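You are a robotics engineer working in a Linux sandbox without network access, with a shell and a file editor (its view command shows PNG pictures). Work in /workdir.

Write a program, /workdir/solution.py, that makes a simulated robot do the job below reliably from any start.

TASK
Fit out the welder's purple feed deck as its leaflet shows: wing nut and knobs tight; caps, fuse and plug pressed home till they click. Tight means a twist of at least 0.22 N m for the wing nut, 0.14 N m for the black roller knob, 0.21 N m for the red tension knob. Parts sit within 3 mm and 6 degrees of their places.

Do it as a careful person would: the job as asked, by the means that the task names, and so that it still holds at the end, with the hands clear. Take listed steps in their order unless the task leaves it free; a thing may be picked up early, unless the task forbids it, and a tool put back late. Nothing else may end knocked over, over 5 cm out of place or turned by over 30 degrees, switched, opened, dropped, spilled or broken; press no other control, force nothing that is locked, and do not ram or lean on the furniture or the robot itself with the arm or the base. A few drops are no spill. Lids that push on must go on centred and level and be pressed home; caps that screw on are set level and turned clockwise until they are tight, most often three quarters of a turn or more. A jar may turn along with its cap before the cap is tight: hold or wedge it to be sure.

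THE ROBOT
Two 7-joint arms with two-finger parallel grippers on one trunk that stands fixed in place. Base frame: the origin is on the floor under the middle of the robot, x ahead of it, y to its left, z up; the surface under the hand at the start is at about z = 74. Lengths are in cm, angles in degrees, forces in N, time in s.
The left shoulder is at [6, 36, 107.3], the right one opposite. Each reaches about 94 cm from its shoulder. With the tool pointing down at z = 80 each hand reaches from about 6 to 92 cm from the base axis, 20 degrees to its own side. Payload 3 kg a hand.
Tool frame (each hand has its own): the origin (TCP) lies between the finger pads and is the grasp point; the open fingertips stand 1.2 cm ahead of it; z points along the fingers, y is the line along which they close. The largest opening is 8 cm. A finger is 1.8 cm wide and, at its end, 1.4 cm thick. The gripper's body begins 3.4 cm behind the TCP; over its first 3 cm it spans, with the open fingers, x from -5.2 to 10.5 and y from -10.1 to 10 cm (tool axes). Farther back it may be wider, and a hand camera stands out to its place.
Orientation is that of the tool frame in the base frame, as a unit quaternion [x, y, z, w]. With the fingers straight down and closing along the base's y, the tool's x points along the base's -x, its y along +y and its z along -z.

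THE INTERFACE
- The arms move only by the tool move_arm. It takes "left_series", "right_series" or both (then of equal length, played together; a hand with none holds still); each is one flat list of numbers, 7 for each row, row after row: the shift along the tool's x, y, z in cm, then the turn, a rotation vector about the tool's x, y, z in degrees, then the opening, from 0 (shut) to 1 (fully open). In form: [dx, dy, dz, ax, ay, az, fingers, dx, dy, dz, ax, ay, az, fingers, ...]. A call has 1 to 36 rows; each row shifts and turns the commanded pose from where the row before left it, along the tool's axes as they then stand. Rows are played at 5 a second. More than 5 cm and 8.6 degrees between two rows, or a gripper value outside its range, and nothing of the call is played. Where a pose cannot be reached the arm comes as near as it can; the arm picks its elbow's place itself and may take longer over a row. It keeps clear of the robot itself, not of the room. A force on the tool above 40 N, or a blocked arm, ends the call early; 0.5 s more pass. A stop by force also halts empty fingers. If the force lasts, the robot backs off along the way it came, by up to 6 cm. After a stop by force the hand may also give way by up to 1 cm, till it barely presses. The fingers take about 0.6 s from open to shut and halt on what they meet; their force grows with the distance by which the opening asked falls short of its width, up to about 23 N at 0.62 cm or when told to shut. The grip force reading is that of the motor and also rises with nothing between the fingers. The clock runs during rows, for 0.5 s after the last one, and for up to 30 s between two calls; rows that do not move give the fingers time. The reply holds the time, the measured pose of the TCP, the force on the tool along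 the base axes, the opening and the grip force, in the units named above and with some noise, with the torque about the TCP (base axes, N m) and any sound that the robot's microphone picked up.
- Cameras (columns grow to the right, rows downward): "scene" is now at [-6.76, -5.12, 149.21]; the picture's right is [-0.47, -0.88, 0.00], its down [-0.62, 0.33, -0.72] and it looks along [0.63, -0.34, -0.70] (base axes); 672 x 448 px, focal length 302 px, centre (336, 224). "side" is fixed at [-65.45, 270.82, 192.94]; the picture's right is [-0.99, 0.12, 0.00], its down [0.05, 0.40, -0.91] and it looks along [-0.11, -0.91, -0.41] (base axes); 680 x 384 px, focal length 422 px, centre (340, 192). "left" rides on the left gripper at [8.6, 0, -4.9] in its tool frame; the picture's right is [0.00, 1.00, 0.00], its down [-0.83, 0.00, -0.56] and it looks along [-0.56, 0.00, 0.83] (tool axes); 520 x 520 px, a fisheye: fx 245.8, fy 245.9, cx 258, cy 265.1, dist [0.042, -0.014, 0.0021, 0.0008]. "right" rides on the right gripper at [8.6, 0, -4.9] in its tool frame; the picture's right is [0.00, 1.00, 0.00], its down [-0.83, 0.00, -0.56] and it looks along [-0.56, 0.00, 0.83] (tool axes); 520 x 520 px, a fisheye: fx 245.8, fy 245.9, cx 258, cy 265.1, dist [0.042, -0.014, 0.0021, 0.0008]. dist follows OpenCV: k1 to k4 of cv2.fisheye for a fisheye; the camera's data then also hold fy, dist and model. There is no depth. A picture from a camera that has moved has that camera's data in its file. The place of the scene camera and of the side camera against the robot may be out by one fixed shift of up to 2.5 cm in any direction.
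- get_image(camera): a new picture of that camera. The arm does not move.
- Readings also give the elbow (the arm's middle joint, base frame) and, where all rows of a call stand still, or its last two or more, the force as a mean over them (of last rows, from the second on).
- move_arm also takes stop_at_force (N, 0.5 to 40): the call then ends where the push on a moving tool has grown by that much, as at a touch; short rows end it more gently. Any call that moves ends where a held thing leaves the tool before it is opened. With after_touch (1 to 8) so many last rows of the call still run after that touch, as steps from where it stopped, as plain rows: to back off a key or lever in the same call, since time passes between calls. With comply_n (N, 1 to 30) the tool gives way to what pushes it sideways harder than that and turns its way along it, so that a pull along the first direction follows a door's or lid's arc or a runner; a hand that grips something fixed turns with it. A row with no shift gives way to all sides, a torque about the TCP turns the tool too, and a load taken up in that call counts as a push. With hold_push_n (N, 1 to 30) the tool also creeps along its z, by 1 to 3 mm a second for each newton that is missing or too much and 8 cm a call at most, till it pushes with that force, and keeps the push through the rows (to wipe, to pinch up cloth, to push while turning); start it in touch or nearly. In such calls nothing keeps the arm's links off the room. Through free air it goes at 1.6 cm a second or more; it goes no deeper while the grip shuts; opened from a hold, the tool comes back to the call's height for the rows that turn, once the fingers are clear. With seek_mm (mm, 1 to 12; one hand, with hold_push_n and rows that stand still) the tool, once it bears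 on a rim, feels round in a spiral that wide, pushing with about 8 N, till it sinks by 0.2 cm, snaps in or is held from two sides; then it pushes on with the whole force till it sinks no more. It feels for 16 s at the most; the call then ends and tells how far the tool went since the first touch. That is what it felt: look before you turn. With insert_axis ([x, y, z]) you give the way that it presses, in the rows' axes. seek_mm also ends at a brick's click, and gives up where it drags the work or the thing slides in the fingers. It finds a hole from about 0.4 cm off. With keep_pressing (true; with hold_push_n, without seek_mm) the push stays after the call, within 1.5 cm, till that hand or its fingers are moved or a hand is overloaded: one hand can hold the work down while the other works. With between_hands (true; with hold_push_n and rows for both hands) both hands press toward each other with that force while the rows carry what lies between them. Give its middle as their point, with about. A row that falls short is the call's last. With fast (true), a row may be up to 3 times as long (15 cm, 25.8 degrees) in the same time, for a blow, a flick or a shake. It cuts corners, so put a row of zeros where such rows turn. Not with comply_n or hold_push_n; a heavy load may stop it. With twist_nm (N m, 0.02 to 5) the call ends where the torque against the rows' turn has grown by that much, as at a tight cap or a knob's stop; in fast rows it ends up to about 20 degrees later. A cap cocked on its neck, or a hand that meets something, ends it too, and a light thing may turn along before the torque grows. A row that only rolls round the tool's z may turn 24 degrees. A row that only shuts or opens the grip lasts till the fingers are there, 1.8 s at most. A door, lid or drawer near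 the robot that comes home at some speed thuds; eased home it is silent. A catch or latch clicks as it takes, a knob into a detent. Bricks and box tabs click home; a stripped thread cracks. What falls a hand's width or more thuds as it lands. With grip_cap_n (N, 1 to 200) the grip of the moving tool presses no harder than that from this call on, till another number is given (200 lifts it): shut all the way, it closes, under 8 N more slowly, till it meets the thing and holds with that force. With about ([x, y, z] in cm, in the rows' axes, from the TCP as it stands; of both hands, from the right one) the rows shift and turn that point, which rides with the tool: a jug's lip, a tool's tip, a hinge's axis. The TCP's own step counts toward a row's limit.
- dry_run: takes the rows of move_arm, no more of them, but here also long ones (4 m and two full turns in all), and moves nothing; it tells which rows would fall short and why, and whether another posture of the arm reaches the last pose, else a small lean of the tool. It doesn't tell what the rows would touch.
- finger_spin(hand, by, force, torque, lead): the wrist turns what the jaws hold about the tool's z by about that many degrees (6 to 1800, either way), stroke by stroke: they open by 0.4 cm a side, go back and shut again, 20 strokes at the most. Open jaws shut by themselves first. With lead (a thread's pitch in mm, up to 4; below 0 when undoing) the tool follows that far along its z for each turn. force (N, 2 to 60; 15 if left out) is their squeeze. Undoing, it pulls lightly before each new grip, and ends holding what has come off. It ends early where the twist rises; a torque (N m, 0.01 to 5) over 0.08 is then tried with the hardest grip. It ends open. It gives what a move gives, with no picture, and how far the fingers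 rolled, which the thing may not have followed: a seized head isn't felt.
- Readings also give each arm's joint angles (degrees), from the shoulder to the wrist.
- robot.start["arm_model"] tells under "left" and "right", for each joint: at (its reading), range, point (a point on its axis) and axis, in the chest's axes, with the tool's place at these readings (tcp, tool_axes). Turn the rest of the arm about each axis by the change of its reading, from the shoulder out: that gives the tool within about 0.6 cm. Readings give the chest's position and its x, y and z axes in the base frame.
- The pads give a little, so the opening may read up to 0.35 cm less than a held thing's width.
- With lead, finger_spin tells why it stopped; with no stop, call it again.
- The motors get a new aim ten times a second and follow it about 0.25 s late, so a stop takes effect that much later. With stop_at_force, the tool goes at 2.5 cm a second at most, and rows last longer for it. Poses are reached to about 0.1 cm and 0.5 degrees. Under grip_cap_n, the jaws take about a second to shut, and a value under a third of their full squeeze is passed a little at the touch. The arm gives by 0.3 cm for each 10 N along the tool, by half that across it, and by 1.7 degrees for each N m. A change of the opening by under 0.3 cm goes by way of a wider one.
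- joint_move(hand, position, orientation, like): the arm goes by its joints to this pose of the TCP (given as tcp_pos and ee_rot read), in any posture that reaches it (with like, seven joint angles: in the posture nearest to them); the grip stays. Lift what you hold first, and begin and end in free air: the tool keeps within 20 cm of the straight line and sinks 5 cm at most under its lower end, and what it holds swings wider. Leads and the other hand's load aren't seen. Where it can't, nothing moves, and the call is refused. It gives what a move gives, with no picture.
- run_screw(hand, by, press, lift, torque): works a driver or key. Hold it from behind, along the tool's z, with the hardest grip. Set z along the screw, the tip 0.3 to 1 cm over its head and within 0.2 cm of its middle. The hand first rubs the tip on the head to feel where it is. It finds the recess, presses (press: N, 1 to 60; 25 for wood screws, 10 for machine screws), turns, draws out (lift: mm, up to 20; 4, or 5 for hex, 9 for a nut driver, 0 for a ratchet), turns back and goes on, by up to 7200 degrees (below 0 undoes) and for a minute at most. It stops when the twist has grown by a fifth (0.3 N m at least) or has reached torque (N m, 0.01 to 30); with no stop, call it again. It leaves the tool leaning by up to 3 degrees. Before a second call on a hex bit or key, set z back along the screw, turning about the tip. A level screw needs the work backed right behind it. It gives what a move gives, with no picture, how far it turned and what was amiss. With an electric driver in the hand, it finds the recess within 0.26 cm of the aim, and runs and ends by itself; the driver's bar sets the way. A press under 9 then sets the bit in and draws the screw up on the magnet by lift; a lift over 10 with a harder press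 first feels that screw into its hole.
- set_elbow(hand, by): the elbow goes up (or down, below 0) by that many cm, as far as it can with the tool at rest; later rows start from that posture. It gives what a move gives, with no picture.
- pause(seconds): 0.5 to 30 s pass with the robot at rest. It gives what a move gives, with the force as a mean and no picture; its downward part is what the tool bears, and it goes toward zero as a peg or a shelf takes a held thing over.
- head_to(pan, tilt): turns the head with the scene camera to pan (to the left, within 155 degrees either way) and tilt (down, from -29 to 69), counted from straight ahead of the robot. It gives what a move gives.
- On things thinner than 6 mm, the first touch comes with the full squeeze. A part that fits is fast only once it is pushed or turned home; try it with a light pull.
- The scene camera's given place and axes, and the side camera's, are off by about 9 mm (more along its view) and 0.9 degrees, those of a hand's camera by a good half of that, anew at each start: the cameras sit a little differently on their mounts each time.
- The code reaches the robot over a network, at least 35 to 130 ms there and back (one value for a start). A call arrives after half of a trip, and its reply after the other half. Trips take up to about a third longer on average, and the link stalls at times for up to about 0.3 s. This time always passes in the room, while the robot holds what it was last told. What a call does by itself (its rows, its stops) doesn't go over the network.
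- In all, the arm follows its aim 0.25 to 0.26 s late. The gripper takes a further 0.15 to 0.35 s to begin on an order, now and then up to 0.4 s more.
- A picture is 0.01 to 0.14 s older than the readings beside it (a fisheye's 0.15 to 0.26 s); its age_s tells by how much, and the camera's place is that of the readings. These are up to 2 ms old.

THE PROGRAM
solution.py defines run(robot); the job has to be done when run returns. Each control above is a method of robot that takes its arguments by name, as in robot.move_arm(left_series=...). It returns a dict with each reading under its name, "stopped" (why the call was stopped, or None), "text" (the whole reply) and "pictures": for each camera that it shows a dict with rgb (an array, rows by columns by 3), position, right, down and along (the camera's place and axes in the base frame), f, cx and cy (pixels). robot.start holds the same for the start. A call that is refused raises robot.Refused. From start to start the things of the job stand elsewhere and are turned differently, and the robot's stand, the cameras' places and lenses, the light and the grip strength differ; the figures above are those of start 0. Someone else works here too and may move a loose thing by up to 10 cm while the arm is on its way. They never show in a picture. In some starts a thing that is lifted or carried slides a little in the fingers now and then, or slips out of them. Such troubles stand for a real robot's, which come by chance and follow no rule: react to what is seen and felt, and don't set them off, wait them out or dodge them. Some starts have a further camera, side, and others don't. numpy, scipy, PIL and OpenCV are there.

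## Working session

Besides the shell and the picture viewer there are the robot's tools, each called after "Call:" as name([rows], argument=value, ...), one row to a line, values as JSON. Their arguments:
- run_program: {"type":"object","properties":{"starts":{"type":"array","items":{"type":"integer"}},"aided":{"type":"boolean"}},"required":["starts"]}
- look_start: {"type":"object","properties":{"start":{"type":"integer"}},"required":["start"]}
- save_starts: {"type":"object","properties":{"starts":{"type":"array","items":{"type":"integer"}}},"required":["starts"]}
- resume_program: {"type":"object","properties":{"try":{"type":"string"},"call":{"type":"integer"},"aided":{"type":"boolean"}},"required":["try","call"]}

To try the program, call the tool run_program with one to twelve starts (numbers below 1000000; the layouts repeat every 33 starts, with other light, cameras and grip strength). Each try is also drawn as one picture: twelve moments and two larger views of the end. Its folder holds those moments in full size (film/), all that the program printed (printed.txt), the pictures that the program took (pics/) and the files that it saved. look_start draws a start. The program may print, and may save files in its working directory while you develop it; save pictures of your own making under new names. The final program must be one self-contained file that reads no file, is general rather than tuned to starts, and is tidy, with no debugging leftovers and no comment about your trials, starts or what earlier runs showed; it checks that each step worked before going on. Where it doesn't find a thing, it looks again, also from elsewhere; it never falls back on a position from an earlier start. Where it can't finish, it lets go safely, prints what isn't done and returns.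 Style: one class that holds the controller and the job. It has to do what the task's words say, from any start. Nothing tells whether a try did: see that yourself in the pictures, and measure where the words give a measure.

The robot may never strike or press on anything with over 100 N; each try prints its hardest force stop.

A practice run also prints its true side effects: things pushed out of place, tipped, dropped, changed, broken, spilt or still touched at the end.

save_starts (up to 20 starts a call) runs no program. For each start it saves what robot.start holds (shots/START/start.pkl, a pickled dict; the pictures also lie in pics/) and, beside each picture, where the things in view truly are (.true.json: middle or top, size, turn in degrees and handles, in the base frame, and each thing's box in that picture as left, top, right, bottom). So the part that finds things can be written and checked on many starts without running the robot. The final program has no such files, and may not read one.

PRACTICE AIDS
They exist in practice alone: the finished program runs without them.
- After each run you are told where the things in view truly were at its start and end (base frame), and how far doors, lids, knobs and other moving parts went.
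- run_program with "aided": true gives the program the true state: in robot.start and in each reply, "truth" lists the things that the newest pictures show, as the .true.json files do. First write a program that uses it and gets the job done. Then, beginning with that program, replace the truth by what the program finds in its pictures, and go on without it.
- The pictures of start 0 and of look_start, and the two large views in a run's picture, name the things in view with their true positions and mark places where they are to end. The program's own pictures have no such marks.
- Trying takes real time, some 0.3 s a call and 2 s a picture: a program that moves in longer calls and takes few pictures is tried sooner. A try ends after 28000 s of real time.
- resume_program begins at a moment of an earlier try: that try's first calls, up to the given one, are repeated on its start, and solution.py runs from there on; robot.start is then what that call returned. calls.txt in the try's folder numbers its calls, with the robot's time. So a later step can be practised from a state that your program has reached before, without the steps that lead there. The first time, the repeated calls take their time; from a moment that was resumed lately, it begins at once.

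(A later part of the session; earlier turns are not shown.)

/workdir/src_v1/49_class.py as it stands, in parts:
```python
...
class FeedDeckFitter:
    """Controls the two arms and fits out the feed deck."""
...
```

```bash
cd /workdir && cat src/70_mounting.py src/80_job.py; cat exp/dev.py exp/quiet.py exp/drop.py exp/r6.py
```

```text
    # ---- Putting a part on the deck ----

    def track_deck(self, hand, view):
        """Follows the deck, which stands loose, if the picture has it a little off. Returns whether it shows the deck."""
        deck = self.on_deck()
        covers = self.covers(deck[:3, 3], but=("deck",), reach=18)
        covers.append((PARTS[self.held[hand]["name"]]["solids"], view["tool"] @ self.held[hand]["seen"]))
        pose, share = fit_edges(DECK, deck, [view], [0.3, 0.3, 0, 0, 0, 1], (8, 5, 3, 2, 1.5), covers)
        self.note("deck seen off", (pose - deck)[:2, 3], yaw_of(pose) - yaw_of(deck), share)  #dev
        if share > 0.5 and gap(pose, deck)[0] + 0.15 * gap(pose, deck)[1] > 0.1:
            self.move_deck(pose)
        return share > 0.35

    def move_deck(self, pose):
        moved = pose @ inverse(self.on_deck())
        for name in ("deck", *self.mounted):
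            self.add_thing(name, self.things[name]["solids"], moved @ self.things[name]["pose"])

    def approach(self, hand):
        """Takes the held part over its place and has a look at both. Returns the way in which it is to be seated."""
        held = self.held[hand]
        name, spec = held["name"], PARTS[held["name"]]
        for again in (False, True):
            for seating in itertools.islice(self.seatings(hand, held), 8):
                tool = seating["tool"]
                stroke = [tool @ turn(z=angle) for angle in range(0, STROKE + 1, 15) if spec["fixing"] == "screw"]
                if self.go(hand, shift(z=spec["travel"] + 1.5 + 1.5 * (name == "spool")) @ tool,
                           [shift(z=seating["short"]) @ tool, *stroke]):
                    break
            else:
                raise Trouble(f"the {hand} hand finds no way to the place of the {name}")
            self.note("seating", seating["short"], split_turn(seating["tool"])[1])  #dev
            view = self.look(hand)
            self.check_hold(hand, view)
            if self.track_deck(hand, view) or again:
                return seating
            view = self.look_at(hand, self.on_deck(0, 0, 13.5)[:3, 3], 24, steep=70)
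            deck = view and spot_deck(view)
            if deck is not None and gap(deck, self.on_deck())[0] > 0.4:
                self.move_deck(deck)

    def insert(self, hand):
        """Brings the held part onto its post or into its socket. Returns the pose that it has when it is home."""
        held = self.held[hand]
        name, spec = held["name"], PARTS[held["name"]]
        screwed, entry = spec["fixing"] == "screw", spec["travel"] + 0.35
        seating = self.approach(hand)
        target = self.on_deck() @ seating["place"]

        def tool_at(height):
            return shift(z=height) @ target @ inverse(held["seat"])

        def height():
            return self.pose(hand)[2, 3] - tool_at(0)[2, 3]

        def on_rim():
            bottom = seating["short"] - 0.1 if seating["short"] else -0.5
            touched = self.feel(hand, (bottom - height()) * UP, force=4 if screwed else 7)
            self.tell(hand, "down", touched, "height", height(), "of", spec["travel"])  #dev
            return touched and height() > spec["travel"] + (0.3 if screwed else -0.25)

        self.slide(hand, tool_at(entry), step=0.5)
        for x, y in ((0, 0), *circle(0.13)[::4], *circle(0.26)[1::2]):
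            self.settle(hand, shift(x, y) @ tool_at(entry), within=0.03)
            self.tell(hand, "over", (inverse(target) @ self.held_pose(hand))[:3, 3])  #dev
            if not on_rim():
                return target
            if seating["short"] <= 1 and not screwed and not (x or y):
                self.play(hand, [], rest=5, hold_push_n=2, seek_mm=2.5, insert_axis=(-self.aim[hand][2, :3]).tolist())
                self.tell(hand, "SEEK", "height", height(), (inverse(target) @ self.held_pose(hand))[:3, 3])  #dev
                if height() < spec["travel"] - 0.25:
                    self.move_by(hand, max(0.0, seating["short"] - height()) * UP)
                    return target
            self.move_by(hand, (entry - height()) * UP)
        raise Trouble(f"the {name} does not go onto its place")

    def roll(self, hand, angle, step=15.0, rest=0, **options):
        """Turns the hand about its fingers, clockwise seen from above."""
        count = int(abs(angle) / step - 1e-3) + 1
        return self.play(hand, [self.aim[hand] @ turn(z=angle * (row + 1) / count) for row in range(count)], rest, **options)

    def catch_thread(self, hand):
        """Gives the held nut or knob its first half turn, and tries with a light pull whether the thread has it."""
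        start = self.pose(hand)
        for x, y in ((0, 0), *circle(0.1)[::6], (0, 0)):
            self.roll(hand, STROKE, step=12, hold_push_n=4)
            self.tell(hand, "first stroke")  #dev
            low = self.pose(hand)[2, 3]
            self.move_by(hand, 0.55 * UP, step=0.15, rest=2)
            self.tell(hand, "pull")  #dev
            if self.pose(hand)[2, 3] < low + 0.17:
                self.move_by(hand, -0.4 * UP)
                return
            self.roll(hand, -STROKE, step=20)
            self.settle(hand, shift(x, y, 0.35) @ start, within=0.03)
            self.feel(hand, -0.9 * UP, force=4)
        self.move_by(hand, UP)
        raise Trouble(f"the thread does not take the {self.held[hand]['name']}")

    def screw(self, hand, target):
        """Runs the held nut or knob down its thread by half turns, tightens it and lets go."""
        held = self.held[hand]
        name, spec = held["name"], PARTS[held["name"]]
        yaw, opening = split_turn(self.pose(hand))[1], max(held["width"] + 0.7, spec["clear"])
        seated = tool_pose((*target[:2, 3], (target @ inverse(held["seat"]))[2, 3]), yaw)

        def turned():
            return wrap(yaw - split_turn(self.aim[hand])[1] - STROKE / 2) + STROKE / 2

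        self.catch_thread(hand)
        self.held[hand] = None
        self.add_thing(name, spec["solids"], target)
        twist, firm, tight = 0.0, [], False
        for stroke in range(1, 20):
            self.set_fingers(hand, opening)
            self.aim[hand] = self.pose(hand)
            self.roll(hand, -turned(), step=23)
            self.settle(hand, shift(z=max(0.0, spec["travel"] - stroke * spec["pitch"] * STROKE / 360)) @ seated, within=0.07)
            self.set_fingers(hand, 0.0)
            if self.width(hand) < 0.5 * held["width"]:
                self.lose(name)
                raise Trouble(f"the {name} has come off its thread")
            for _ in range(STROKE // 4):
                if tight or turned() > STROKE - 2:
                    break
                if twist > 0.07 or self.roll(hand, STROKE - turned(), twist_nm=0.12):
                    self.roll(hand, 4, rest=2)
                    twist = self.state[hand + "_ft_torque"][2]
                    self.tell(hand, "  twist", turned())  #dev
                    self.spy(hand, name)  #dev
                    if firm or twist > 1.25 * spec["torque"]:
                        firm.append(twist)
                    tight = twist > 1.7 * spec["torque"] or len(firm) > 12 and sorted(firm)[-3] > 1.25 * spec["torque"]
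            self.tell(hand, "stroke", stroke)  #dev
            if tight:
                break
        self.set_fingers(hand, opening)
        self.move_by(hand, HOVER * UP, step=0.7)
        if not tight:
            raise Failure(f"the {name} does not get tight")

    def press(self, hand, name):
        """Presses a part that sits on its place home with the shut fingertips."""
        spec = PARTS[name]
        top = carry(self.things[name]["pose"], [0, 0, spec["height"] + FINGERTIP])
        above = spec["travel"] + 0.3
        tools = [tool_pose(top, split_turn(self.aim[hand])[1] + yaw) for yaw in (0, 90, -90, 45, -45, 135, -135, 180)]
        self.set_fingers(hand, 0.0)
        if not any(self.hand_slack(tool, 0, (name,)) > 0.15 and self.go(hand, shift(z=above + 1) @ tool, [tool]) for tool in tools):
            raise Trouble(f"the {hand} hand finds no way to press the {name}")
        self.settle(hand, shift(*top + above * UP - self.aim[hand][:3, 3]) @ self.aim[hand], within=0.1)
        for force in (20, 30):
            self.feel(hand, (top[2] - self.pose(hand)[2, 3] - 0.04 * force - 0.3) * UP, force)
            proud = self.pose(hand)[2, 3] - top[2]
            self.tell(hand, "press", proud, self.heard)  #dev
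            if self.heard and proud < 0.25:
                break
        self.move_by(hand, HOVER * UP)
        if abs(proud) > (0.25 if self.heard else 0.1):
            self.lose(name)
            raise Trouble(f"the {name} does not click home")

    def inspect(self, hand, name):
        """Checks by sight that a part sits on its seat, from more sides if one picture leaves a doubt."""
        spec, seat, views = PARTS[name], self.things[name]["pose"], [self.look(hand)]
        height, merit = self.height_on_post(name, seat, views)
        if height > 0.25 or merit < 0.45:
            self.note("DOUBT", name, height, merit)  #dev
            views += self.look_round(carry(seat, [0, 0, spec["height"]]), 13 + spec["radius"], 2)
            height, merit = self.height_on_post(name, seat, views)
        self.note("DONE", name, height, merit, self.true_miss(name, seat))  #dev
        if spec["fixing"] != "loose":
            if height > 0.35 and merit > LIKELY:
                raise Failure(f"the {name} is fast but sits too high")
        elif merit < 0.35:
            self.lose(name)
            raise Trouble(f"the {name} is not on its seat")
        elif height > 0.25:
            self.add_thing(name, spec["solids"], shift(z=height) @ seat)
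            raise Trouble(f"the {name} has not gone down onto its seat")

    # ---- The job ----

    def neighbours(self, name):
        """The loose parts that stand close to this one, the nearest first."""
        middle = carry(self.things[name]["pose"], PARTS[name]["middle"])[None]
        away = {other: clearance(self.things[other]["solids"], self.things[other]["pose"], middle)[0]
                for other in PARTS if other in self.things and other not in (name, "spool", *self.mounted)}
        return [other for other in sorted(away, key=away.get) if away[other] < 5 + PARTS[name]["radius"]]

    def fetch(self, name):
        """Gets the part into a hand from which it can go onto the deck, if need be by first setting it,
        or what stands in its way, down elsewhere. Returns that hand; None if the part is found on its seat."""
        for _ in range(6):
            if name not in self.things:
                self.search(name)
            if self.above_seat(name) < 0.25 and PARTS[name]["fixing"] != "screw":
                return None
            grasp = self.direct_grasp(name)
            if grasp is not None:
                self.take(grasp)
                return grasp["hand"]
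            grasp = next(filter(None, map(self.any_grasp, [name, *self.neighbours(name)])), None)
            if grasp is None:
                self.lose(name)
                self.spurned.clear()
                raise Trouble(f"no hand gets round the {name}")
            self.take(grasp)
            self.set_down(grasp["hand"])
            self.search(grasp["name"])
        raise Trouble(f"the {name} cannot be brought upright")

    def fit(self, name):
        spec = PARTS[name]
        hand = self.fetch(name)
        self.heard.clear()
        if hand is None:
            hand = "right"
        elif spec["fixing"] == "screw":
            self.screw(hand, self.insert(hand))
        else:
            self.let_go(hand, self.insert(hand))
        if spec["fixing"] == "click":
            self.press(hand, name)
        self.inspect(hand, name)
        self.mounted.append(name)

    def free_hands(self):
        """Takes the hands up and away from things, and empties them."""
        for hand in HANDS:
            for _ in range(3):
                if self.room(hand, self.aim[hand]) < 1.5:
                    self.move_by(hand, 2 * UP, stop_at_force=10)
            if self.held[hand] is not None:
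                self.set_down(hand)

    def persist(self, step, *arguments, attempts=8):
        """Does a step, and after a trouble begins it anew."""
        self.bumps = 0
        for attempt in range(attempts):
            try:
                if attempt:
                    self.free_hands()
                return step(*arguments)
            except (Trouble, self.robot.Refused) as trouble:
                self.note("TROUBLE", trouble)  #dev
                print(f"Trying again: {trouble}.")
        raise Failure("the troubles do not end")

    def withdraw(self):
        self.free_hands()
        for hand in HANDS:
            self.park(hand)

    def run(self):
        try:
            if "deck" not in self.things:  #dev
                self.find_parts(self.persist(self.survey, attempts=3))  #dedent
                self.checkpoint("surveyed")  #dev
            for name in PARTS:
                if name in self.mounted:  #dev
                    continue  #dev
                self.persist(self.fit, name)
                self.checkpoint(name)  #dev
        except Failure as failure:
            self.note("FAILURE", failure)  #dev
            print(f"Giving up: {failure}.")
        try:
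            self.persist(self.withdraw, attempts=3)
        except Failure:
            print("The hands could not be taken to their rest.")
        left = [name for name in PARTS if name not in self.mounted]
        print("Not done: " + ", ".join(left) + "." if left else "All parts are fitted.")

    def note(self, *words, view=None, hand=None, level=0):
        if level: return
        import pickle
        if not hasattr(self, "logfile"):
            self.logfile = open("log.txt", "w"); self.shots = []
            np.set_printoptions(precision=2, suppress=True, linewidth=200)
        if view is not None:
            held = self.held[hand] and dict(self.held[hand])
            self.shots.append(dict(hand=hand, tool=view["tool"], nominal=shift(*-self.offset[hand])@view["nominal"], opening=self.width(hand), time=self.state["time"], held=held,
                                   things={n: t["pose"] for n, t in self.things.items()}, truth=getattr(self.robot, "truth", None) and dict(self.robot.truth)))
            words = ("picture", len(self.shots) - 1, hand, view["tool"][:3, 3], "yaw", split_turn(view["tool"])[1], "tip", np.linalg.norm(split_turn(view["tool"])[0]))
            pickle.dump(dict(shots=self.shots, mount=self.mount, offset=self.offset, balance=self.balance, things={n: t["pose"] for n, t in self.things.items()}), open("log.pkl", "wb"))
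        self.logfile.write(f"[{getattr(self.robot, 'count', 0)}] {self.state['time']:.1f} " + " ".join(f"{w:.2f}" if isinstance(w, (float, np.floating)) else str(w) for w in words) + "\n"); self.logfile.flush()

    def checkpoint(self, tag):
        import pickle
        keep = {k: v for k, v in self.__dict__.items() if k not in ("robot", "state", "logfile", "shots")}
        pickle.dump((self.robot.count, keep, self.state, self.robot.truth), open(f"ck_{tag}.pkl".replace(" ", "_"), "wb"))
        self.note("CHECKPOINT", tag)

    @classmethod
    def resumed(cls, robot, path):
        import pickle
        self = cls.__new__(cls)
        self.robot = Spy(robot)
        self.robot.count, keep, self.state, self.robot.truth = pickle.load(open(path, "rb"))
        self.last_seen = {}; self.mounted = []; self.spurned = []; self.heard = []; self.bumps = 0
        self.__dict__.update(keep)
        for t in self.things.values():
            for p in t["solids"]: p["middle"] = p["corners"].mean(0); p["size"] = np.linalg.norm(p["corners"] - p["middle"], axis=1).max() + .2
        return self

    def tell(self, hand, *words):
        s = self.state
        self.note(*words, "| at", (inverse(self.on_deck()) @ self.pose(hand))[:3, 3], "yaw", split_turn(self.pose(hand))[1], "F", self.force(hand), "T", np.array(s[hand + "_ft_torque"]), "w", float(self.width(hand)),
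                  float(s[hand + "_finger_force"]), s.get("stopped"), s.get("sound", ""))

    def true(self, name):
        t = self.robot.truth.get({v: k for k, v in NAMES.items()}[name])
        return t and (carry(inverse(self.on_deck()), [*t["centre"][:2], t["foot_top_z"][0]]), t["yaw"], t["tilt"])

    def true_miss(self, name, pose):
        t = self.robot.truth.get({v: k for k, v in NAMES.items()}[name])
        return t and (np.array(t["centre"]) - carry(pose, PARTS[name]["middle"]), t["tilt"])


NAMES={'brake washer':'brake washer','blue wire spool':'spool','spool washer':'spool washer','spool collar':'collar','drive roller':'drive roller','inlet guide':'inlet guide','outlet guide':'outlet guide','pressure arm':'pressure arm','idler bearing':'idler bearing','wing nut':'wing nut','black roller knob':'black knob','yellow bearing cap':'yellow cap','green pivot cap':'green cap','red tension knob':'red knob','orange fuse':'fuse','polarity plug':'plug'}


def true_pose(t):
    n=NAMES[t['name']]; p=shift(*t['centre'][:2],t['foot_top_z'][0])@turn(z=t['yaw'])
    if n=='spool' and t['tilt']>45: p=shift(*t['centre'])@turn(y=-90)@shift(z=-2.2)
    if n=='pressure arm': p=p@shift(y=.55)
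    return p


class Spy:
    def __init__(self, robot):
        self.inner, self.count, self.truth, self.Refused, self.start = robot, 0, {}, robot.Refused, robot.start
        self.keep(robot.start); self.file = open("replies.txt", "w")

    def keep(self, reply):
        for t in reply.get("truth") or []:
            self.truth[t["name"]] = t

    def __getattr__(self, name):
        def call(**arguments):
            self.count += 1
            reply = getattr(self.inner, name)(**arguments)
            self.keep(reply)
            extra = [l for l in reply["text"].split("\n") if not l.startswith(("left_", "right_", "chest", "head", "time"))]
            self.file.write(f"[{self.count}] {name} { {k: (len(v) // 7 if 'series' in k else v) for k, v in arguments.items() if k not in ('like', 'orientation', 'position')} } {' '.join(extra)[:400] if name != 'get_image' else ''}\n"); self.file.flush()
            return reply
        return call

    def spy(self, hand, name):
        pass

    take0 = take
    def take(self, grasp):
        self.take0(grasp)
        hand, name = grasp["hand"], grasp["name"]
        if not hasattr(self, "rng"):
            self.rng = np.random.default_rng(int(abs(self.on_deck()[0, 3]) * 1000)); self.dropped = set()
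        if name in self.dropped: return
        self.dropped.add(name)
        mode = self.rng.choice(["none", "plain", "tilt", "way"], p=[.45, .2, .15, .2])
        if mode == "none" or name == "spool" and mode == "tilt": return
        if mode == "tilt":
            a = self.rng.uniform(0, 6.28); p = self.aim[hand][:3, 3]
            g = shift(*p + UP) @ turn(25 * np.cos(a), 25 * np.sin(a)) @ shift(*-p) @ self.aim[hand]
            if self.room(hand, g) > 1: self.go(hand, g)
        if mode == "way":
            s = next(self.seatings(hand, self.held[hand]), None)
            if s:
                top = shift(z=PARTS[name]["travel"] + 1.5) @ s["tool"]; share = self.rng.uniform(.15, .9)
                for up in (0, 2, 4, 6, 9, 12):
                    g = shift(z=up) @ blend(self.aim[hand], top, share)
                    if self.room(hand, g) > 1.2 and self.go(hand, g): break
        self.last_seen[name] = carry(self.held_pose(hand), PARTS[name]["middle"]); self.held[hand] = None
        self.set_fingers(hand, self.width(hand) + 1.0); self.play(hand, [], rest=4)
        self.tell(hand, "TESTDROP", name, mode)
        raise Trouble("test drop")

    def run(self):
        needs = {"spool": "brake washer", "spool washer": "spool", "collar": "spool washer", "wing nut": "collar", "black knob": "drive roller", "idler bearing": "pressure arm",
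                 "green cap": "pressure arm", "yellow cap": "idler bearing", "red knob": "pressure arm"}
        if "deck" not in self.things:
            self.find_parts(self.persist(self.survey, attempts=3)); self.checkpoint("surveyed")
        for name in PARTS:
            if name in self.mounted or name in needs and needs[name] not in self.mounted: continue
            try:
                self.persist(self.fit, name, attempts=5); self.checkpoint(name)
            except Failure as failure:
                self.note("FAILURE", name, failure, self.true(name)); print("FAILED", name, failure)
                try: self.free_hands()
                except Trouble: return
        self.persist(self.withdraw, attempts=3)


def run(robot):
    FeedDeckFitter(Spy(robot)).run()
```

```bash
cd /workdir && for f in rep.py fake.py off.py lib.py t44.py t47.py t46.py t45.py t35.py t15.py lg.sh lg2.sh keep.sh; do echo "=== $f"; cat $f; done; ls data runs | head -80
```

```text
=== rep.py
"""edit helper: with ed('src/x.py') as f: f.rep(a,b); f.between(a,b,new)"""
class ed:
    def __init__(s,p): s.p='/workdir/'+p
    def __enter__(s): s.s=open(s.p).read(); return s
    def rep(s,a,b):
        assert a in s.s,('MISSING',a); s.s=s.s.replace(a,b)
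    def between(s,a,b,new):
        i=s.s.index(a); k=s.s.index(b,i+1) if b else len(s.s); s.s=s.s[:i]+new+s.s[k:]
    def __exit__(s,t,*a):
        if t is None: open(s.p,'w').write(s.s)
=== fake.py
"""kinematic stand-in for the robot, for trying the planner offline"""
from off import *
class Refused(Exception): pass
class Fake:
    Refused=Refused; count=0
    def __init__(s,j): s.j=j; s.st=dict(j.state); s.rows=0; s.jm=0; s.short=0
    def put(s,h,q,pose):
        s.st=dict(s.st); s.st[h+'_joint angles']=q; s.st[h+'_tcp_pos']=pose[:3,3]-s.j.offset[h]; s.st[h+'_ee_rot']=Rotation.from_matrix(pose[:3,:3]).as_quat(); s.st['stopped']=None; s.st['text']=''
        return s.st
    def move_arm(s,**a):
        h='left' if 'left_series' in a else 'right'; R=np.reshape(a[h+'_series'],(-1,7)); p=s.j.aim[h]; q=s.j.joints(h)
        for r in R:
            p=p@nudge(r[:6]); n=solve_joints(s.j.chain[h],q,p); s.rows+=1
            if n is None: s.short+=1
            else: q=n
        s.put(h,q,p); s.st[h+'_width']=R[-1,6]*8; return s.st
    def joint_move(s,hand,position,orientation,like):
        p=shift(*position+s.j.offset[hand]); p[:3,:3]=Rotation.from_quat(orientation).as_matrix(); s.jm+=1+100*(gap(p,s.j.aim[hand])[0]>2); return s.put(hand,np.array(like),p)
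def faked(path):
    j=load(path); j.robot=Fake(j); j.bumps=0; j.tell=lambda *a:None; j.checkpoint=lambda *a:None
    j.look=lambda h:dict(camera=j.pose(h)@shift(*CAMERA),hand=h)
    return j
=== off.py
import sys,pickle,time,numpy as np
sys.path.insert(0,'/workdir')
import solution as S
from solution import *
np.set_printoptions(precision=2,suppress=True,linewidth=200)
def load(path):
    j=S.FeedDeckFitter.__new__(S.FeedDeckFitter)
    n,keep,j.state,truth=pickle.load(open(path,'rb')); j.__dict__.update(keep); j.note=lambda *a,**k:None; j.truth=truth
    for t in j.things.values():
        for p in t["solids"]: p["middle"] = p["corners"].mean(0); p["size"] = np.linalg.norm(p["corners"] - p["middle"], axis=1).max() + .2
    return j
import glob
def prep(run,upto):
    j=load(glob.glob(f'/workdir/runs/{run}/ck_surveyed.pkl')[0])
    for h in HANDS:
        q=next(j.postures(h,tool_pose(PARKING[h][0]))); j.resting[h]=np.vstack([arm_points(j.chain[h],q),placed(tool_pose(PARKING[h][0]),HAND_BALLS)])
    j.add_thing('jig',[solid(rectangle(14,60,-3.5,67.5),0,6,drawn=''),solid(rectangle(20,60,12,66.3),0,2.2,drawn='')],j.on_deck())
    w=j.things['wall']; j.add_thing('wall',w['solids'],w['pose']@shift(.1))
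    for n,spec in PARTS.items():
        if n==upto: break
        j.add_thing(n,spec['solids'],j.on_deck()@spec['seat'])
    return j
def why(j,name,k=4):
    R=[]
    for g in j.grasp_options(name,GRASP_RANGES[1])+j.grasp_options(name,GRASP_RANGES[2]):
        tool=g['tool']; op=g['span']+.6
        way=[shift(z=h)@tool for h in (0,1,2.5,HOVER)]
        s=min(j.hand_slack(shift(z=.15)@p,op,(name,)) for p in way)
        R.append((s,g,way,op))
    R.sort(key=lambda r:-r[0]); c=0; nr=0
    print(name,(j.things[name]['pose'][:2,3]-j.on_deck()[:2,3]),round(yaw_of(j.things[name]['pose'])),'deck',j.on_deck()[:2,3],len(R),'free',sum(r[0]>=.15 for r in R))
    for s,g,way,op in R:
        reach=[h for h in HANDS if j.in_reach(h,g['tool']) and j.in_reach(h,way[3])]
        if not reach:
            nr+=1
            if nr>2: continue
        per={t:min(j.hand_slack(shift(z=.15)@p,op,[o for o in j.things if o!=t]) for p in way) for t in j.things}
        print('  %.2f'%s,'lean',g['lean'],'yaw',round(split_turn(g['tool'])[1]),'turns',g['turns'],reach,{t:round(v,2) for t,v in per.items() if v<.3}); c+=bool(reach)
        if c>=k: break
=== lib.py
"""offline: all module-level code of the solution plus helpers"""
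import json,glob,pickle,time,sys,os
for f in sorted(glob.glob('/workdir/src/[1-4]*.py')):
    if '49_' not in f: exec(compile(open(f).read(),f,'exec'))
np.set_printoptions(precision=3,suppress=True,linewidth=200)
CAM=np.eye(4); CAM[:3,3]=8.6,0,-4.9
def loadv(path,x=np.zeros(6),opening=8.,tool=None):
    global CAM
    c=json.load(open(path.replace('.png','.json'))); c['rgb']=cv2.imread(path)[:,:,::-1].copy()
    v=make_view(c,np.eye(4),opening,x)
    v=make_view(c,v['nominal']@inverse(CAM) if tool is None else tool,opening,x); v['path']=path
    return v
def start_of(s): return pickle.load(open(f'/workdir/shots/{s}/start.pkl','rb'))
def _cam():
    st=start_of(1); p=shift(*st['right_tcp_pos']); p[:3,:3]=Rotation.from_quat(st['right_ee_rot']).as_matrix()
    return inverse(p)@make_view(st['pictures']['right'],p,8,np.zeros(6))['nominal']
CAM=_cam()
def truth_of(s): return {t['name']:t for t in json.load(open(f'/workdir/shots/{s%33}/pics/000_scene.true.json'))['things']}
def overlay(v,items,centre,half,S,col=(0,255,255),rot=True,covers=(),r=12):
    c=project(v['lens'],v['camera'],np.array(centre,float)); n=int(2*half*S)
    M=np.array([[S,0,n/2-S*c[0]],[0,S,n/2-S*c[1]]]); 
    if rot: M=np.array([[-S,0,n/2+S*c[0]],[0,-S,n/2+S*c[1]]])
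    im=cv2.warpAffine(v['rgb'],M,(n,n),flags=cv2.INTER_CUBIC)
    for sol,pose in items:
        e=visible_edges(sol,pose,v['camera'][:3,3]); P=carry(pose,e[:,:3])
        if len(P)==0: continue
        P=P[in_sight(v,P,covers)]
        uv=project(v['lens'],v['camera'],P)@M[:,:2].T+M[:,2]
        for p in uv: cv2.circle(im,(int(p[0]*16),int(p[1]*16)),r,col,-1,cv2.LINE_AA,4)
    return im
def save(p,im): 
    im=np.clip(im,0,255).astype(np.uint8); cv2.imwrite(p,im[:,:,::-1] if im.ndim==3 else im)
def tile(ims,cols):
    ims=list(ims)
    while len(ims)%cols: ims.append(ims[0]*0)
    return np.vstack([np.hstack(ims[i:i+cols]) for i in range(0,len(ims),cols)])
def label(im,t):
    im=np.ascontiguousarray(im); cv2.putText(im,str(t),(4,14),0,.45,(255,255,0),1,cv2.LINE_AA); return im
def run_log(run):
    """views of a dev run, with the final calibration"""
    d=(glob.glob(f'/workdir/data/{run}')+glob.glob(f'/workdir/runs/{run}'))[0]; L=pickle.load(open(d+'/log.pkl','rb')); V=[]
    files={h:sorted(glob.glob(f'{d}/pics/*_{h}.png')) for h in HANDS}; pos={f:np.array(json.load(open(f[:-3]+'json'))['position']) for h in HANDS for f in files[h]}
    for s in L['shots']:
        f=next((f for f in files[s['hand']] if np.linalg.norm(pos[f]-s['nominal'][:3,3])<.02),None)
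        if f is None: continue
        files[s['hand']]=files[s['hand']][files[s['hand']].index(f)+1:]
        v=loadv(f,L['mount'][s['hand']],s['opening'],s['tool']); v['camera']=shift(*L.get('offset',{}).get(s['hand'],np.zeros(3)))@v['camera']; v.update(things=s.get('things'),truth=s.get('truth'),hand=s['hand'],balance=L['balance'][s['hand']],time=s['time'],held=s['held'],opening=s['opening']); V.append(v)
    return V,L
exec(open('/workdir/exp/dev.py').read().split("\n\n\n",1)[1].split("class Spy")[0])
def survey_of(run):
    V,L=run_log(run); S=[v for v in V if v['held'] is None and 'spool' not in v['things']]
    truth={NAMES[k]:t for k,t in truth_of(int(run.split('start')[1])).items() if k in NAMES}
    return S,S[-1]['things']['deck'],[(LEAFLET,p) for n,p in L['things'].items() if 'leaflet' in n],truth,V
=== t44.py
from fake import *
j=faked('runs/029_start23/ck_lost_idler_bearing593.pkl'); t=time.time(); j.parked.discard('right'); j.park('right'); print('parked',time.time()-t,j.robot.rows,j.robot.jm,j.joints('right'))
rng=np.random.default_rng(int(sys.argv[2]))
j=faked(f'runs/{sys.argv[1]}/ck_surveyed.pkl')
for k in range(25):
    p=j.on_deck(rng.uniform(-32,26),rng.uniform(-36,36),1)[:3,3]; t=time.time(); j.robot.rows=j.robot.jm=0
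    if j.slack(np.r_[p,0][None],['table'])<0: p[2]+=4
    if j.slack(np.r_[p,0][None],['table'])<0: continue
    try:
        V=j.look_round(p,14,3); out=''.join(v['hand'][0] for v in V)
        for h in HANDS: j.park(h)
    except Trouble as e: out=str(e)+str(j.joints('right'))
    print((inverse(j.on_deck())@[*p,1])[:3],out,f'{time.time()-t:.1f}s rows',j.robot.rows,'jm',j.robot.jm,j.robot.short,flush=True)
=== t47.py
from fake import *
j=faked(glob.glob('runs/031_start26/ck_lost_fuse8*.pkl')[0]); print(j.joints('right'),j.aim['right'][:3,3],split_turn(j.aim['right']))
j.spurned=[]; g=j.direct_grasp('red knob'); goal=shift(z=4)@g['tool']; h='right'
print([q for q in j.postures(h,goal)])
for before,after in j.ways(h,j.aim[h],goal):
    P=[p for a,b in zip(before+after,(before+after)[1:]) for p in way_poses(a,b)]
    T=j.trace(h,j.joints(h),P,0); B=j.trace(h,next(j.postures(h,goal)),P[::-1],0)
    print(len(P),len(T),T[-1],len(B),B[-1],'room %.1f'%min(j.room(h,p) for p in P))
j=load('runs/031_start26/ck_green_cap.pkl'); j.spurned=[]; why(j,'yellow cap'); print({n:(inverse(j.on_deck())@t['pose'])[:2,3] for n,t in j.things.items() if 'leaf' in n})
=== t46.py
from lib import *
BACK={v:k for k,v in NAMES.items()}
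name=sys.argv[1]; spec=PARTS[name]; ims=[]
for arg in sys.argv[2:]:
    run,a,b=arg.split(':'); V,L=run_log(run)
    for v in [v for v in V if float(a)<=v['time']<=float(b)][:3]:
        t=v['truth'][BACK[name]]; p=true_pose(t)
        p,sh=fit_edges(spec['solids'],p,[v],[.1,.1,0,0,0,1],(3,2,1.5))
        col,seen=unwarp(v,inner_points(spec['solids'][0],p)); hues=log_colours(col)[:,1:]-v['balance'][0]
        print(run,v['time'],f'share {sh:.2f} hue {hue_share(spec,p,[v],()):.2f}',np.median(col,0),np.median(hues,0),v['balance'][0])
        d=np.linalg.norm(v['camera'][:3,3]-p[:3,3])
        for it in ([],[(spec['solids'],p)]): ims.append(label(cv2.resize(overlay(v,it,carry(p,spec['middle']),int(700/d),6),(230,230)),run[9:]+f' {sh:.2f}'))
save('v/a.png',tile(ims,6))
=== t45.py
from lib import *
V,L=run_log(sys.argv[1]); a,b=map(float,sys.argv[2:4]); ims=[]
for v in V:
    if a<=v['time']<=b:
        print(v['time'],v['hand'],{k:(np.array(t['centre'])-v['things']['deck'][:3,3],t['yaw'],t['tilt']) for k,t in v['truth'].items() if any(w in k for w in sys.argv[4:])})
        ims.append(label(v['rgb'][::-1,::-1].copy(),v['time']))
save('v/a.png',tile(ims[:6],3))
=== t35.py
from offj import *
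ims=[]
for run in sys.argv[2:]:
    j,V,_=job(run,int(sys.argv[1])); t=time.time(); j.find_parts(V)
    F={w[1]:w for w in j.lines if w[0]=='FOUND'}
    print(run,f'{time.time()-t:.0f}s','missing',[n for n in PARTS if n not in j.things],'low',{n:round(float(w[2]),2) for n,w in F.items() if w[2]<.68},'off',{n:w[3] for n,w in F.items() if w[3] is not False and np.linalg.norm(w[3][:2])>.2},[w[1:] for w in j.lines if w[0] in ('holder',)])
    im=np.zeros((340,400,3),np.uint8)
    for n,t in j.things.items():
        if n in ('table',): continue
        for p in t['solids']:
            c=carry(inverse(j.on_deck())@t['pose'],p['corners']); cv2.fillConvexPoly(im,cv2.convexHull(np.int32(np.c_[55-c[:,1],44-c[:,0]]*4)),(int(c[:,2].max()*23),)*3 if 'clutter' in n else (0,120,0))
    ims.append(im)
    pickle.dump(j.__dict__|dict(note=None,true_miss=None),open(f'data/{run}/found.pkl','wb'))
save('v/a.png',tile(ims,3))
=== t15.py
from offj import *
for run in sys.argv[1:]:
  j=FeedDeckFitter.__new__(FeedDeckFitter); j.__dict__.update(pickle.load(open(f'data/{run}/found.pkl','rb'))); out=[]; T=time.time(); j.spurned=[]
  for h in HANDS:
    q=next(j.postures(h,tool_pose(PARKING[h][0]))); j.resting[h]=np.vstack([arm_points(j.chain[h],q),placed(tool_pose(PARKING[h][0]),HAND_BALLS)])
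  for n,spec in PARTS.items():
    t=time.time()
    g=j.direct_grasp(n); d=g is not None; g=g or j.any_grasp(n)
    if g:
        z=next(j.seatings(g['hand'],g))['short'] if d else 0
        if not (d and g['hand']=='right' and not g['lean'] and not z and not g['tight']) : out.append(f"{n[:3]}:{g['hand'][0]}{'' if d else '*'}{g['lean'] or ''}"+('s' if g['turns'] else '')+('t' if g['tight'] else '')+(f"/{z:.1f}" if z else '')+(f"({time.time()-t:.0f}s)" if time.time()-t>3 else ''))
    else: out.append(f"{n[:3]}:NONE{j.things[n]['pose'][:2,3]-j.on_deck()[:2,3]}")
    j.add_thing(n,spec['solids'],j.on_deck()@spec['seat'])
  print(run[9:],' '.join(out),round(time.time()-T),flush=True)
=== lg.sh
#!/bin/bash
# lg.sh run from to [exclude]
cd /workdir; awk -v a=$2 -v b=$3 '{n=substr($1,2)+0} n>=a && n<=b' runs/$1/log.txt | grep -vE "picture|CHECKPOINT${4:+|$4}" | sed 's/array//g; s/stopped in row \([0-9]*\) ([a-z]* hand): \(.\{24\}\).*/STOP\1 \2/; s/  */ /g; s/\[ /[/g; s/ \]/]/g; s/ None *$//' | cut -c1-${W:-170}
=== lg2.sh
#!/bin/bash
# lg2.sh run pattern : compact grep of a log
cd /workdir; grep -E "$2" runs/$1/log.txt | sed 's/array//g; s/np.float64//g; s/stopped in row \([0-9]*\) ([a-z]* hand): \(.\{24\}\).*/STOP\1 \2/; s/  */ /g; s/\[ /[/g; s/ \]/]/g; s/ None *$//; s/[()]//g; s/ F \[.*T \[[^]]*\]//' | cut -c1-${W:-170}
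=== keep.sh
#!/bin/bash
# keep.sh run... : copy logs and hand pictures out of runs/ before they are cleaned
cd /workdir; for r in "$@"; do for d in runs/$r; do b=$(basename $d); mkdir -p data/$b/pics; cp $d/log.pkl $d/log.txt $d/ck_surveyed.pkl data/$b/ 2>/dev/null; cp $d/pics/*_left.* $d/pics/*_right.* data/$b/pics/ 2>/dev/null; done; done
data:
027_start14
027_start15
027_start16
027_start17
027_start19
027_start5
029_start20
029_start21
029_start22
029_start23
029_start24
029_start25
031_start0
031_start1
031_start26
031_start27
031_start28
031_start30
031_start31
031_start32

runs:
002_start1
004_start0
005_start1
006_start1
007_start1
008_start1
009_start0
009_start3
010_start2
010_start7
011_start2
011_start31
012_start5
013_start5
014_start5
015_start5
016_start5
017_start13
017_start16
017_start5
018_start13
018_start18
018_start2
018_start29
019_start0
019_start1
019_start10
019_start11
019_start12
019_start3
019_start4
019_start5
019_start6
019_start7
019_start8
019_start9
020_start13
021_start13
022_start13
023_start13
024_start13
025_start13
026_start13
027_start14
027_start15
027_start16
027_start17
027_start19
027_start5
028_start0
028_start1
028_start2
029_start20
029_start21
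029_start22
029_start23
029_start24
```

```bash
cd /workdir && cat > final.sh <<'EOF'
#!/bin/bash
# final.sh [out]: the tidy program without development aids
cd /workdir; out=${1:-solution.py}
cat src/[1-8]*.py | grep -v '#dev$' | sed -E 's/^    (.*)  #dedent$/\1/' > $out
cat >> $out <<'EOT'


def run(robot):
    FeedDeckFitter(robot).run()
EOT
python3 -m py_compile $out
EOF
chmod +x final.sh; ./final.sh /tmp/final_test.py; wc /tmp/final_test.py; grep -n "note(\|tell(\|spy(\|checkpoint" /tmp/final_test.py; python3 -m pyflakes /tmp/final_test.py 2>&1 | head; ./lg2.sh 031_start26 "fuse" | head -30
```

```text
  1958  12207 103251 /tmp/final_test.py
python3.13: No module named pyflakes
[68] 112.3 FOUND fuse 0.37 [-0.12, 0.36, -0.05], 0
[68] 112.3 FOUND fuse 0.37 [-0.12, 0.36, -0.05], 0
[810] 1365.7 CHECKPOINT lost fuse810
[816] 1375.4 SEARCH fuse [8.88 -30.46 1.01] 19 0.29 0, [-0.03, 0.06, -0.05], 0 [8.78, -30.09, 0.01], 49.0, 0
[822] 1385.6 SEARCH fuse [-0.02 -28. 1.01] 19 0.62 180, [-0.01, 0.04, -0.06], 0 [8.78, -30.09, 0.01], 49.0, 0
[834] 1409.0 SEARCH fuse [8.77 -30.14 1.36] 13 0.22 0, [-0.04, 0.04, -0.05], 0 [8.78, -30.09, 0.01], 49.0, 0
[840] 1421.6 SEARCH fuse [17.98 -28.01 1.01] 19 0.62 180, [-0.04, 0.02, -0.06], 0 [8.78, -30.09, 0.01], 49.0, 0
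[852] 1445.7 SEARCH fuse [8.79 -30.12 1.36] 13 0.26 0, [-0.04, 0.04, -0.05], 0 [8.78, -30.09, 0.01], 49.0, 0
[860] 1461.1 SEARCH fuse [-0.01 -8. 6.2] 19 0.31 90, [0.41, 0.42, 0.5], 0 [8.78, -30.09, 0.01], 49.0, 0
[871] 1481.3 SEARCH fuse [8.34 -30.52 0.81] 13 0.21 0, [-0.03, 0.04, -0.05], 0 [8.78, -30.09, 0.01], 49.0, 0
[877] 1490.9 SEARCH fuse [17.99 -8.01 1.01] 19 0.08 90, [-25.96, -7.23, 0.5], 0 [8.78, -30.09, 0.01], 49.0, 0
[886] 1502.0 POST fuse 1.40 0.00 [8.78, -30.09, 0.01], 49.0, 0
[892] 1510.3 SEARCH fuse [-22.02 -27.98 1.01] 19 0.00 False [8.78, -30.09, 0.01], 49.0, 0
[898] 1517.3 SEARCH fuse [-22.01 -7.98 1.01] 19 0.00 False [8.78, -30.09, 0.01], 49.0, 0
[904] 1524.9 SEARCH fuse [0.01 10. 11.6] 19 0.00 False [8.78, -30.09, 0.01], 49.0, 0
[910] 1534.3 SEARCH fuse [18.01 9.99 1.01] 19 0.00 False [8.78, -30.09, 0.01], 49.0, 0
[916] 1543.4 SEARCH fuse [-21.99 10.02 1.01] 19 0.00 False [8.78, -30.09, 0.01], 49.0, 0
[924] 1558.1 SEARCH fuse [0.02 28. 1.61] 19 0.17 90, [17.06, -68.89, 0.5], 0 [8.78, -30.09, 0.01], 49.0, 0
[932] 1572.5 SEARCH fuse [18.02 27.99 1.01] 19 0.15 90, [8.11, -70.37, 0.5], 0 [8.78, -30.09, 0.01], 49.0, 0
[938] 1581.7 SEARCH fuse [-21.98 28.02 1.01] 19 0.21 90, [16.53, -68.88, 0.5], 0 [8.78, -30.09, 0.01], 49.0, 0
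[938] 1581.7 FAILURE fuse the fuse is not to be found [8.78, -30.09, 0.01], 49.0, 0
```

```bash
cd /workdir && python3 t46.py fuse 031_start26:1390:1410 031_start26:1430:1446 && for r in 31 32 0; do ./lg2.sh 031_start$r "SEARCH fuse" | head -3; done
```

```text
031_start26 1390.8 share 0.86 hue 0.06 [156.284 134.658 116.975] [0.221 0.125] [-0.061  0.024]
031_start26 1403.1 share 0.78 hue 0.22 [122.26   78.354  25.933] [0.604 0.922] [-0.061  0.024]
031_start26 1409.0 share 0.77 hue 0.19 [117.861  79.38   27.736] [0.605 0.941] [-0.061  0.024]
031_start26 1439.7 share 0.75 hue 0.24 [121.228  78.807  26.712] [0.605 0.915] [-0.061  0.024]
031_start26 1445.7 share 0.77 hue 0.18 [109.266  72.059  24.467] [0.623 0.966] [-0.061  0.024]
[1661] 2437.6 SEARCH fuse [-19.18 -9.09 0.99] 19 0.35 180, [0.05, 0.02, -0.06], 0 [-18.11, -9.02, -0.01], -3.0, 0
[1674] 2461.4 SEARCH fuse [-18.16 -9.03 1.34] 13 0.27 0, [0.02, 0.01, -0.06], 0 [-18.11, -9.02, -0.01], -3.0, 0
[1681] 2470.7 SEARCH fuse [-22.01 -7.99 0.99] 19 0.58 180, [0. , 0.01, -0.06], 0 [-18.11, -9.02, -0.01], -3.0, 0
[1219] 2098.5 SEARCH fuse [-19.92 -11.84 0.99] 19 0.68 90, [-0.09, 0.01, 0.], 90 [-21.17, -13.89, -0.01], -40.0, 90
[1231] 2117.4 SEARCH fuse [-21.05 -13.93 0.79] 13 0.75 90, [-0.08, -0.02, -0.], 90 [-21.17, -13.89, -0.01], -40.0, 90
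[1258] 2170.2 SEARCH fuse [-21.9 -14.98 0.99] 19 0.66 180, [-0.03, 0.02, -0.06], 180 [-22.07, -14.78, -0.01], -45.0, 180
[867] 1359.6 SEARCH fuse [-3.61 -8.14 5.] 19 0.80 90, [0.02, 0.02, 0.01], 90 [-6.52, -6.12, 5.41], 74.0, 90
[876] 1369.9 SEARCH fuse [-6.54 -6.14 6.2] 13 0.75 90, [0.06, 0.02, 0.01], 90 [-6.52, -6.12, 5.41], 74.0, 90
[900] 1416.3 SEARCH fuse [-18.64 -6.45 1.01] 19 0.89 180, [0.07, 0.03, -0.05], 180 [-19.02, -6.01, 0.01], -45.0, 180
```

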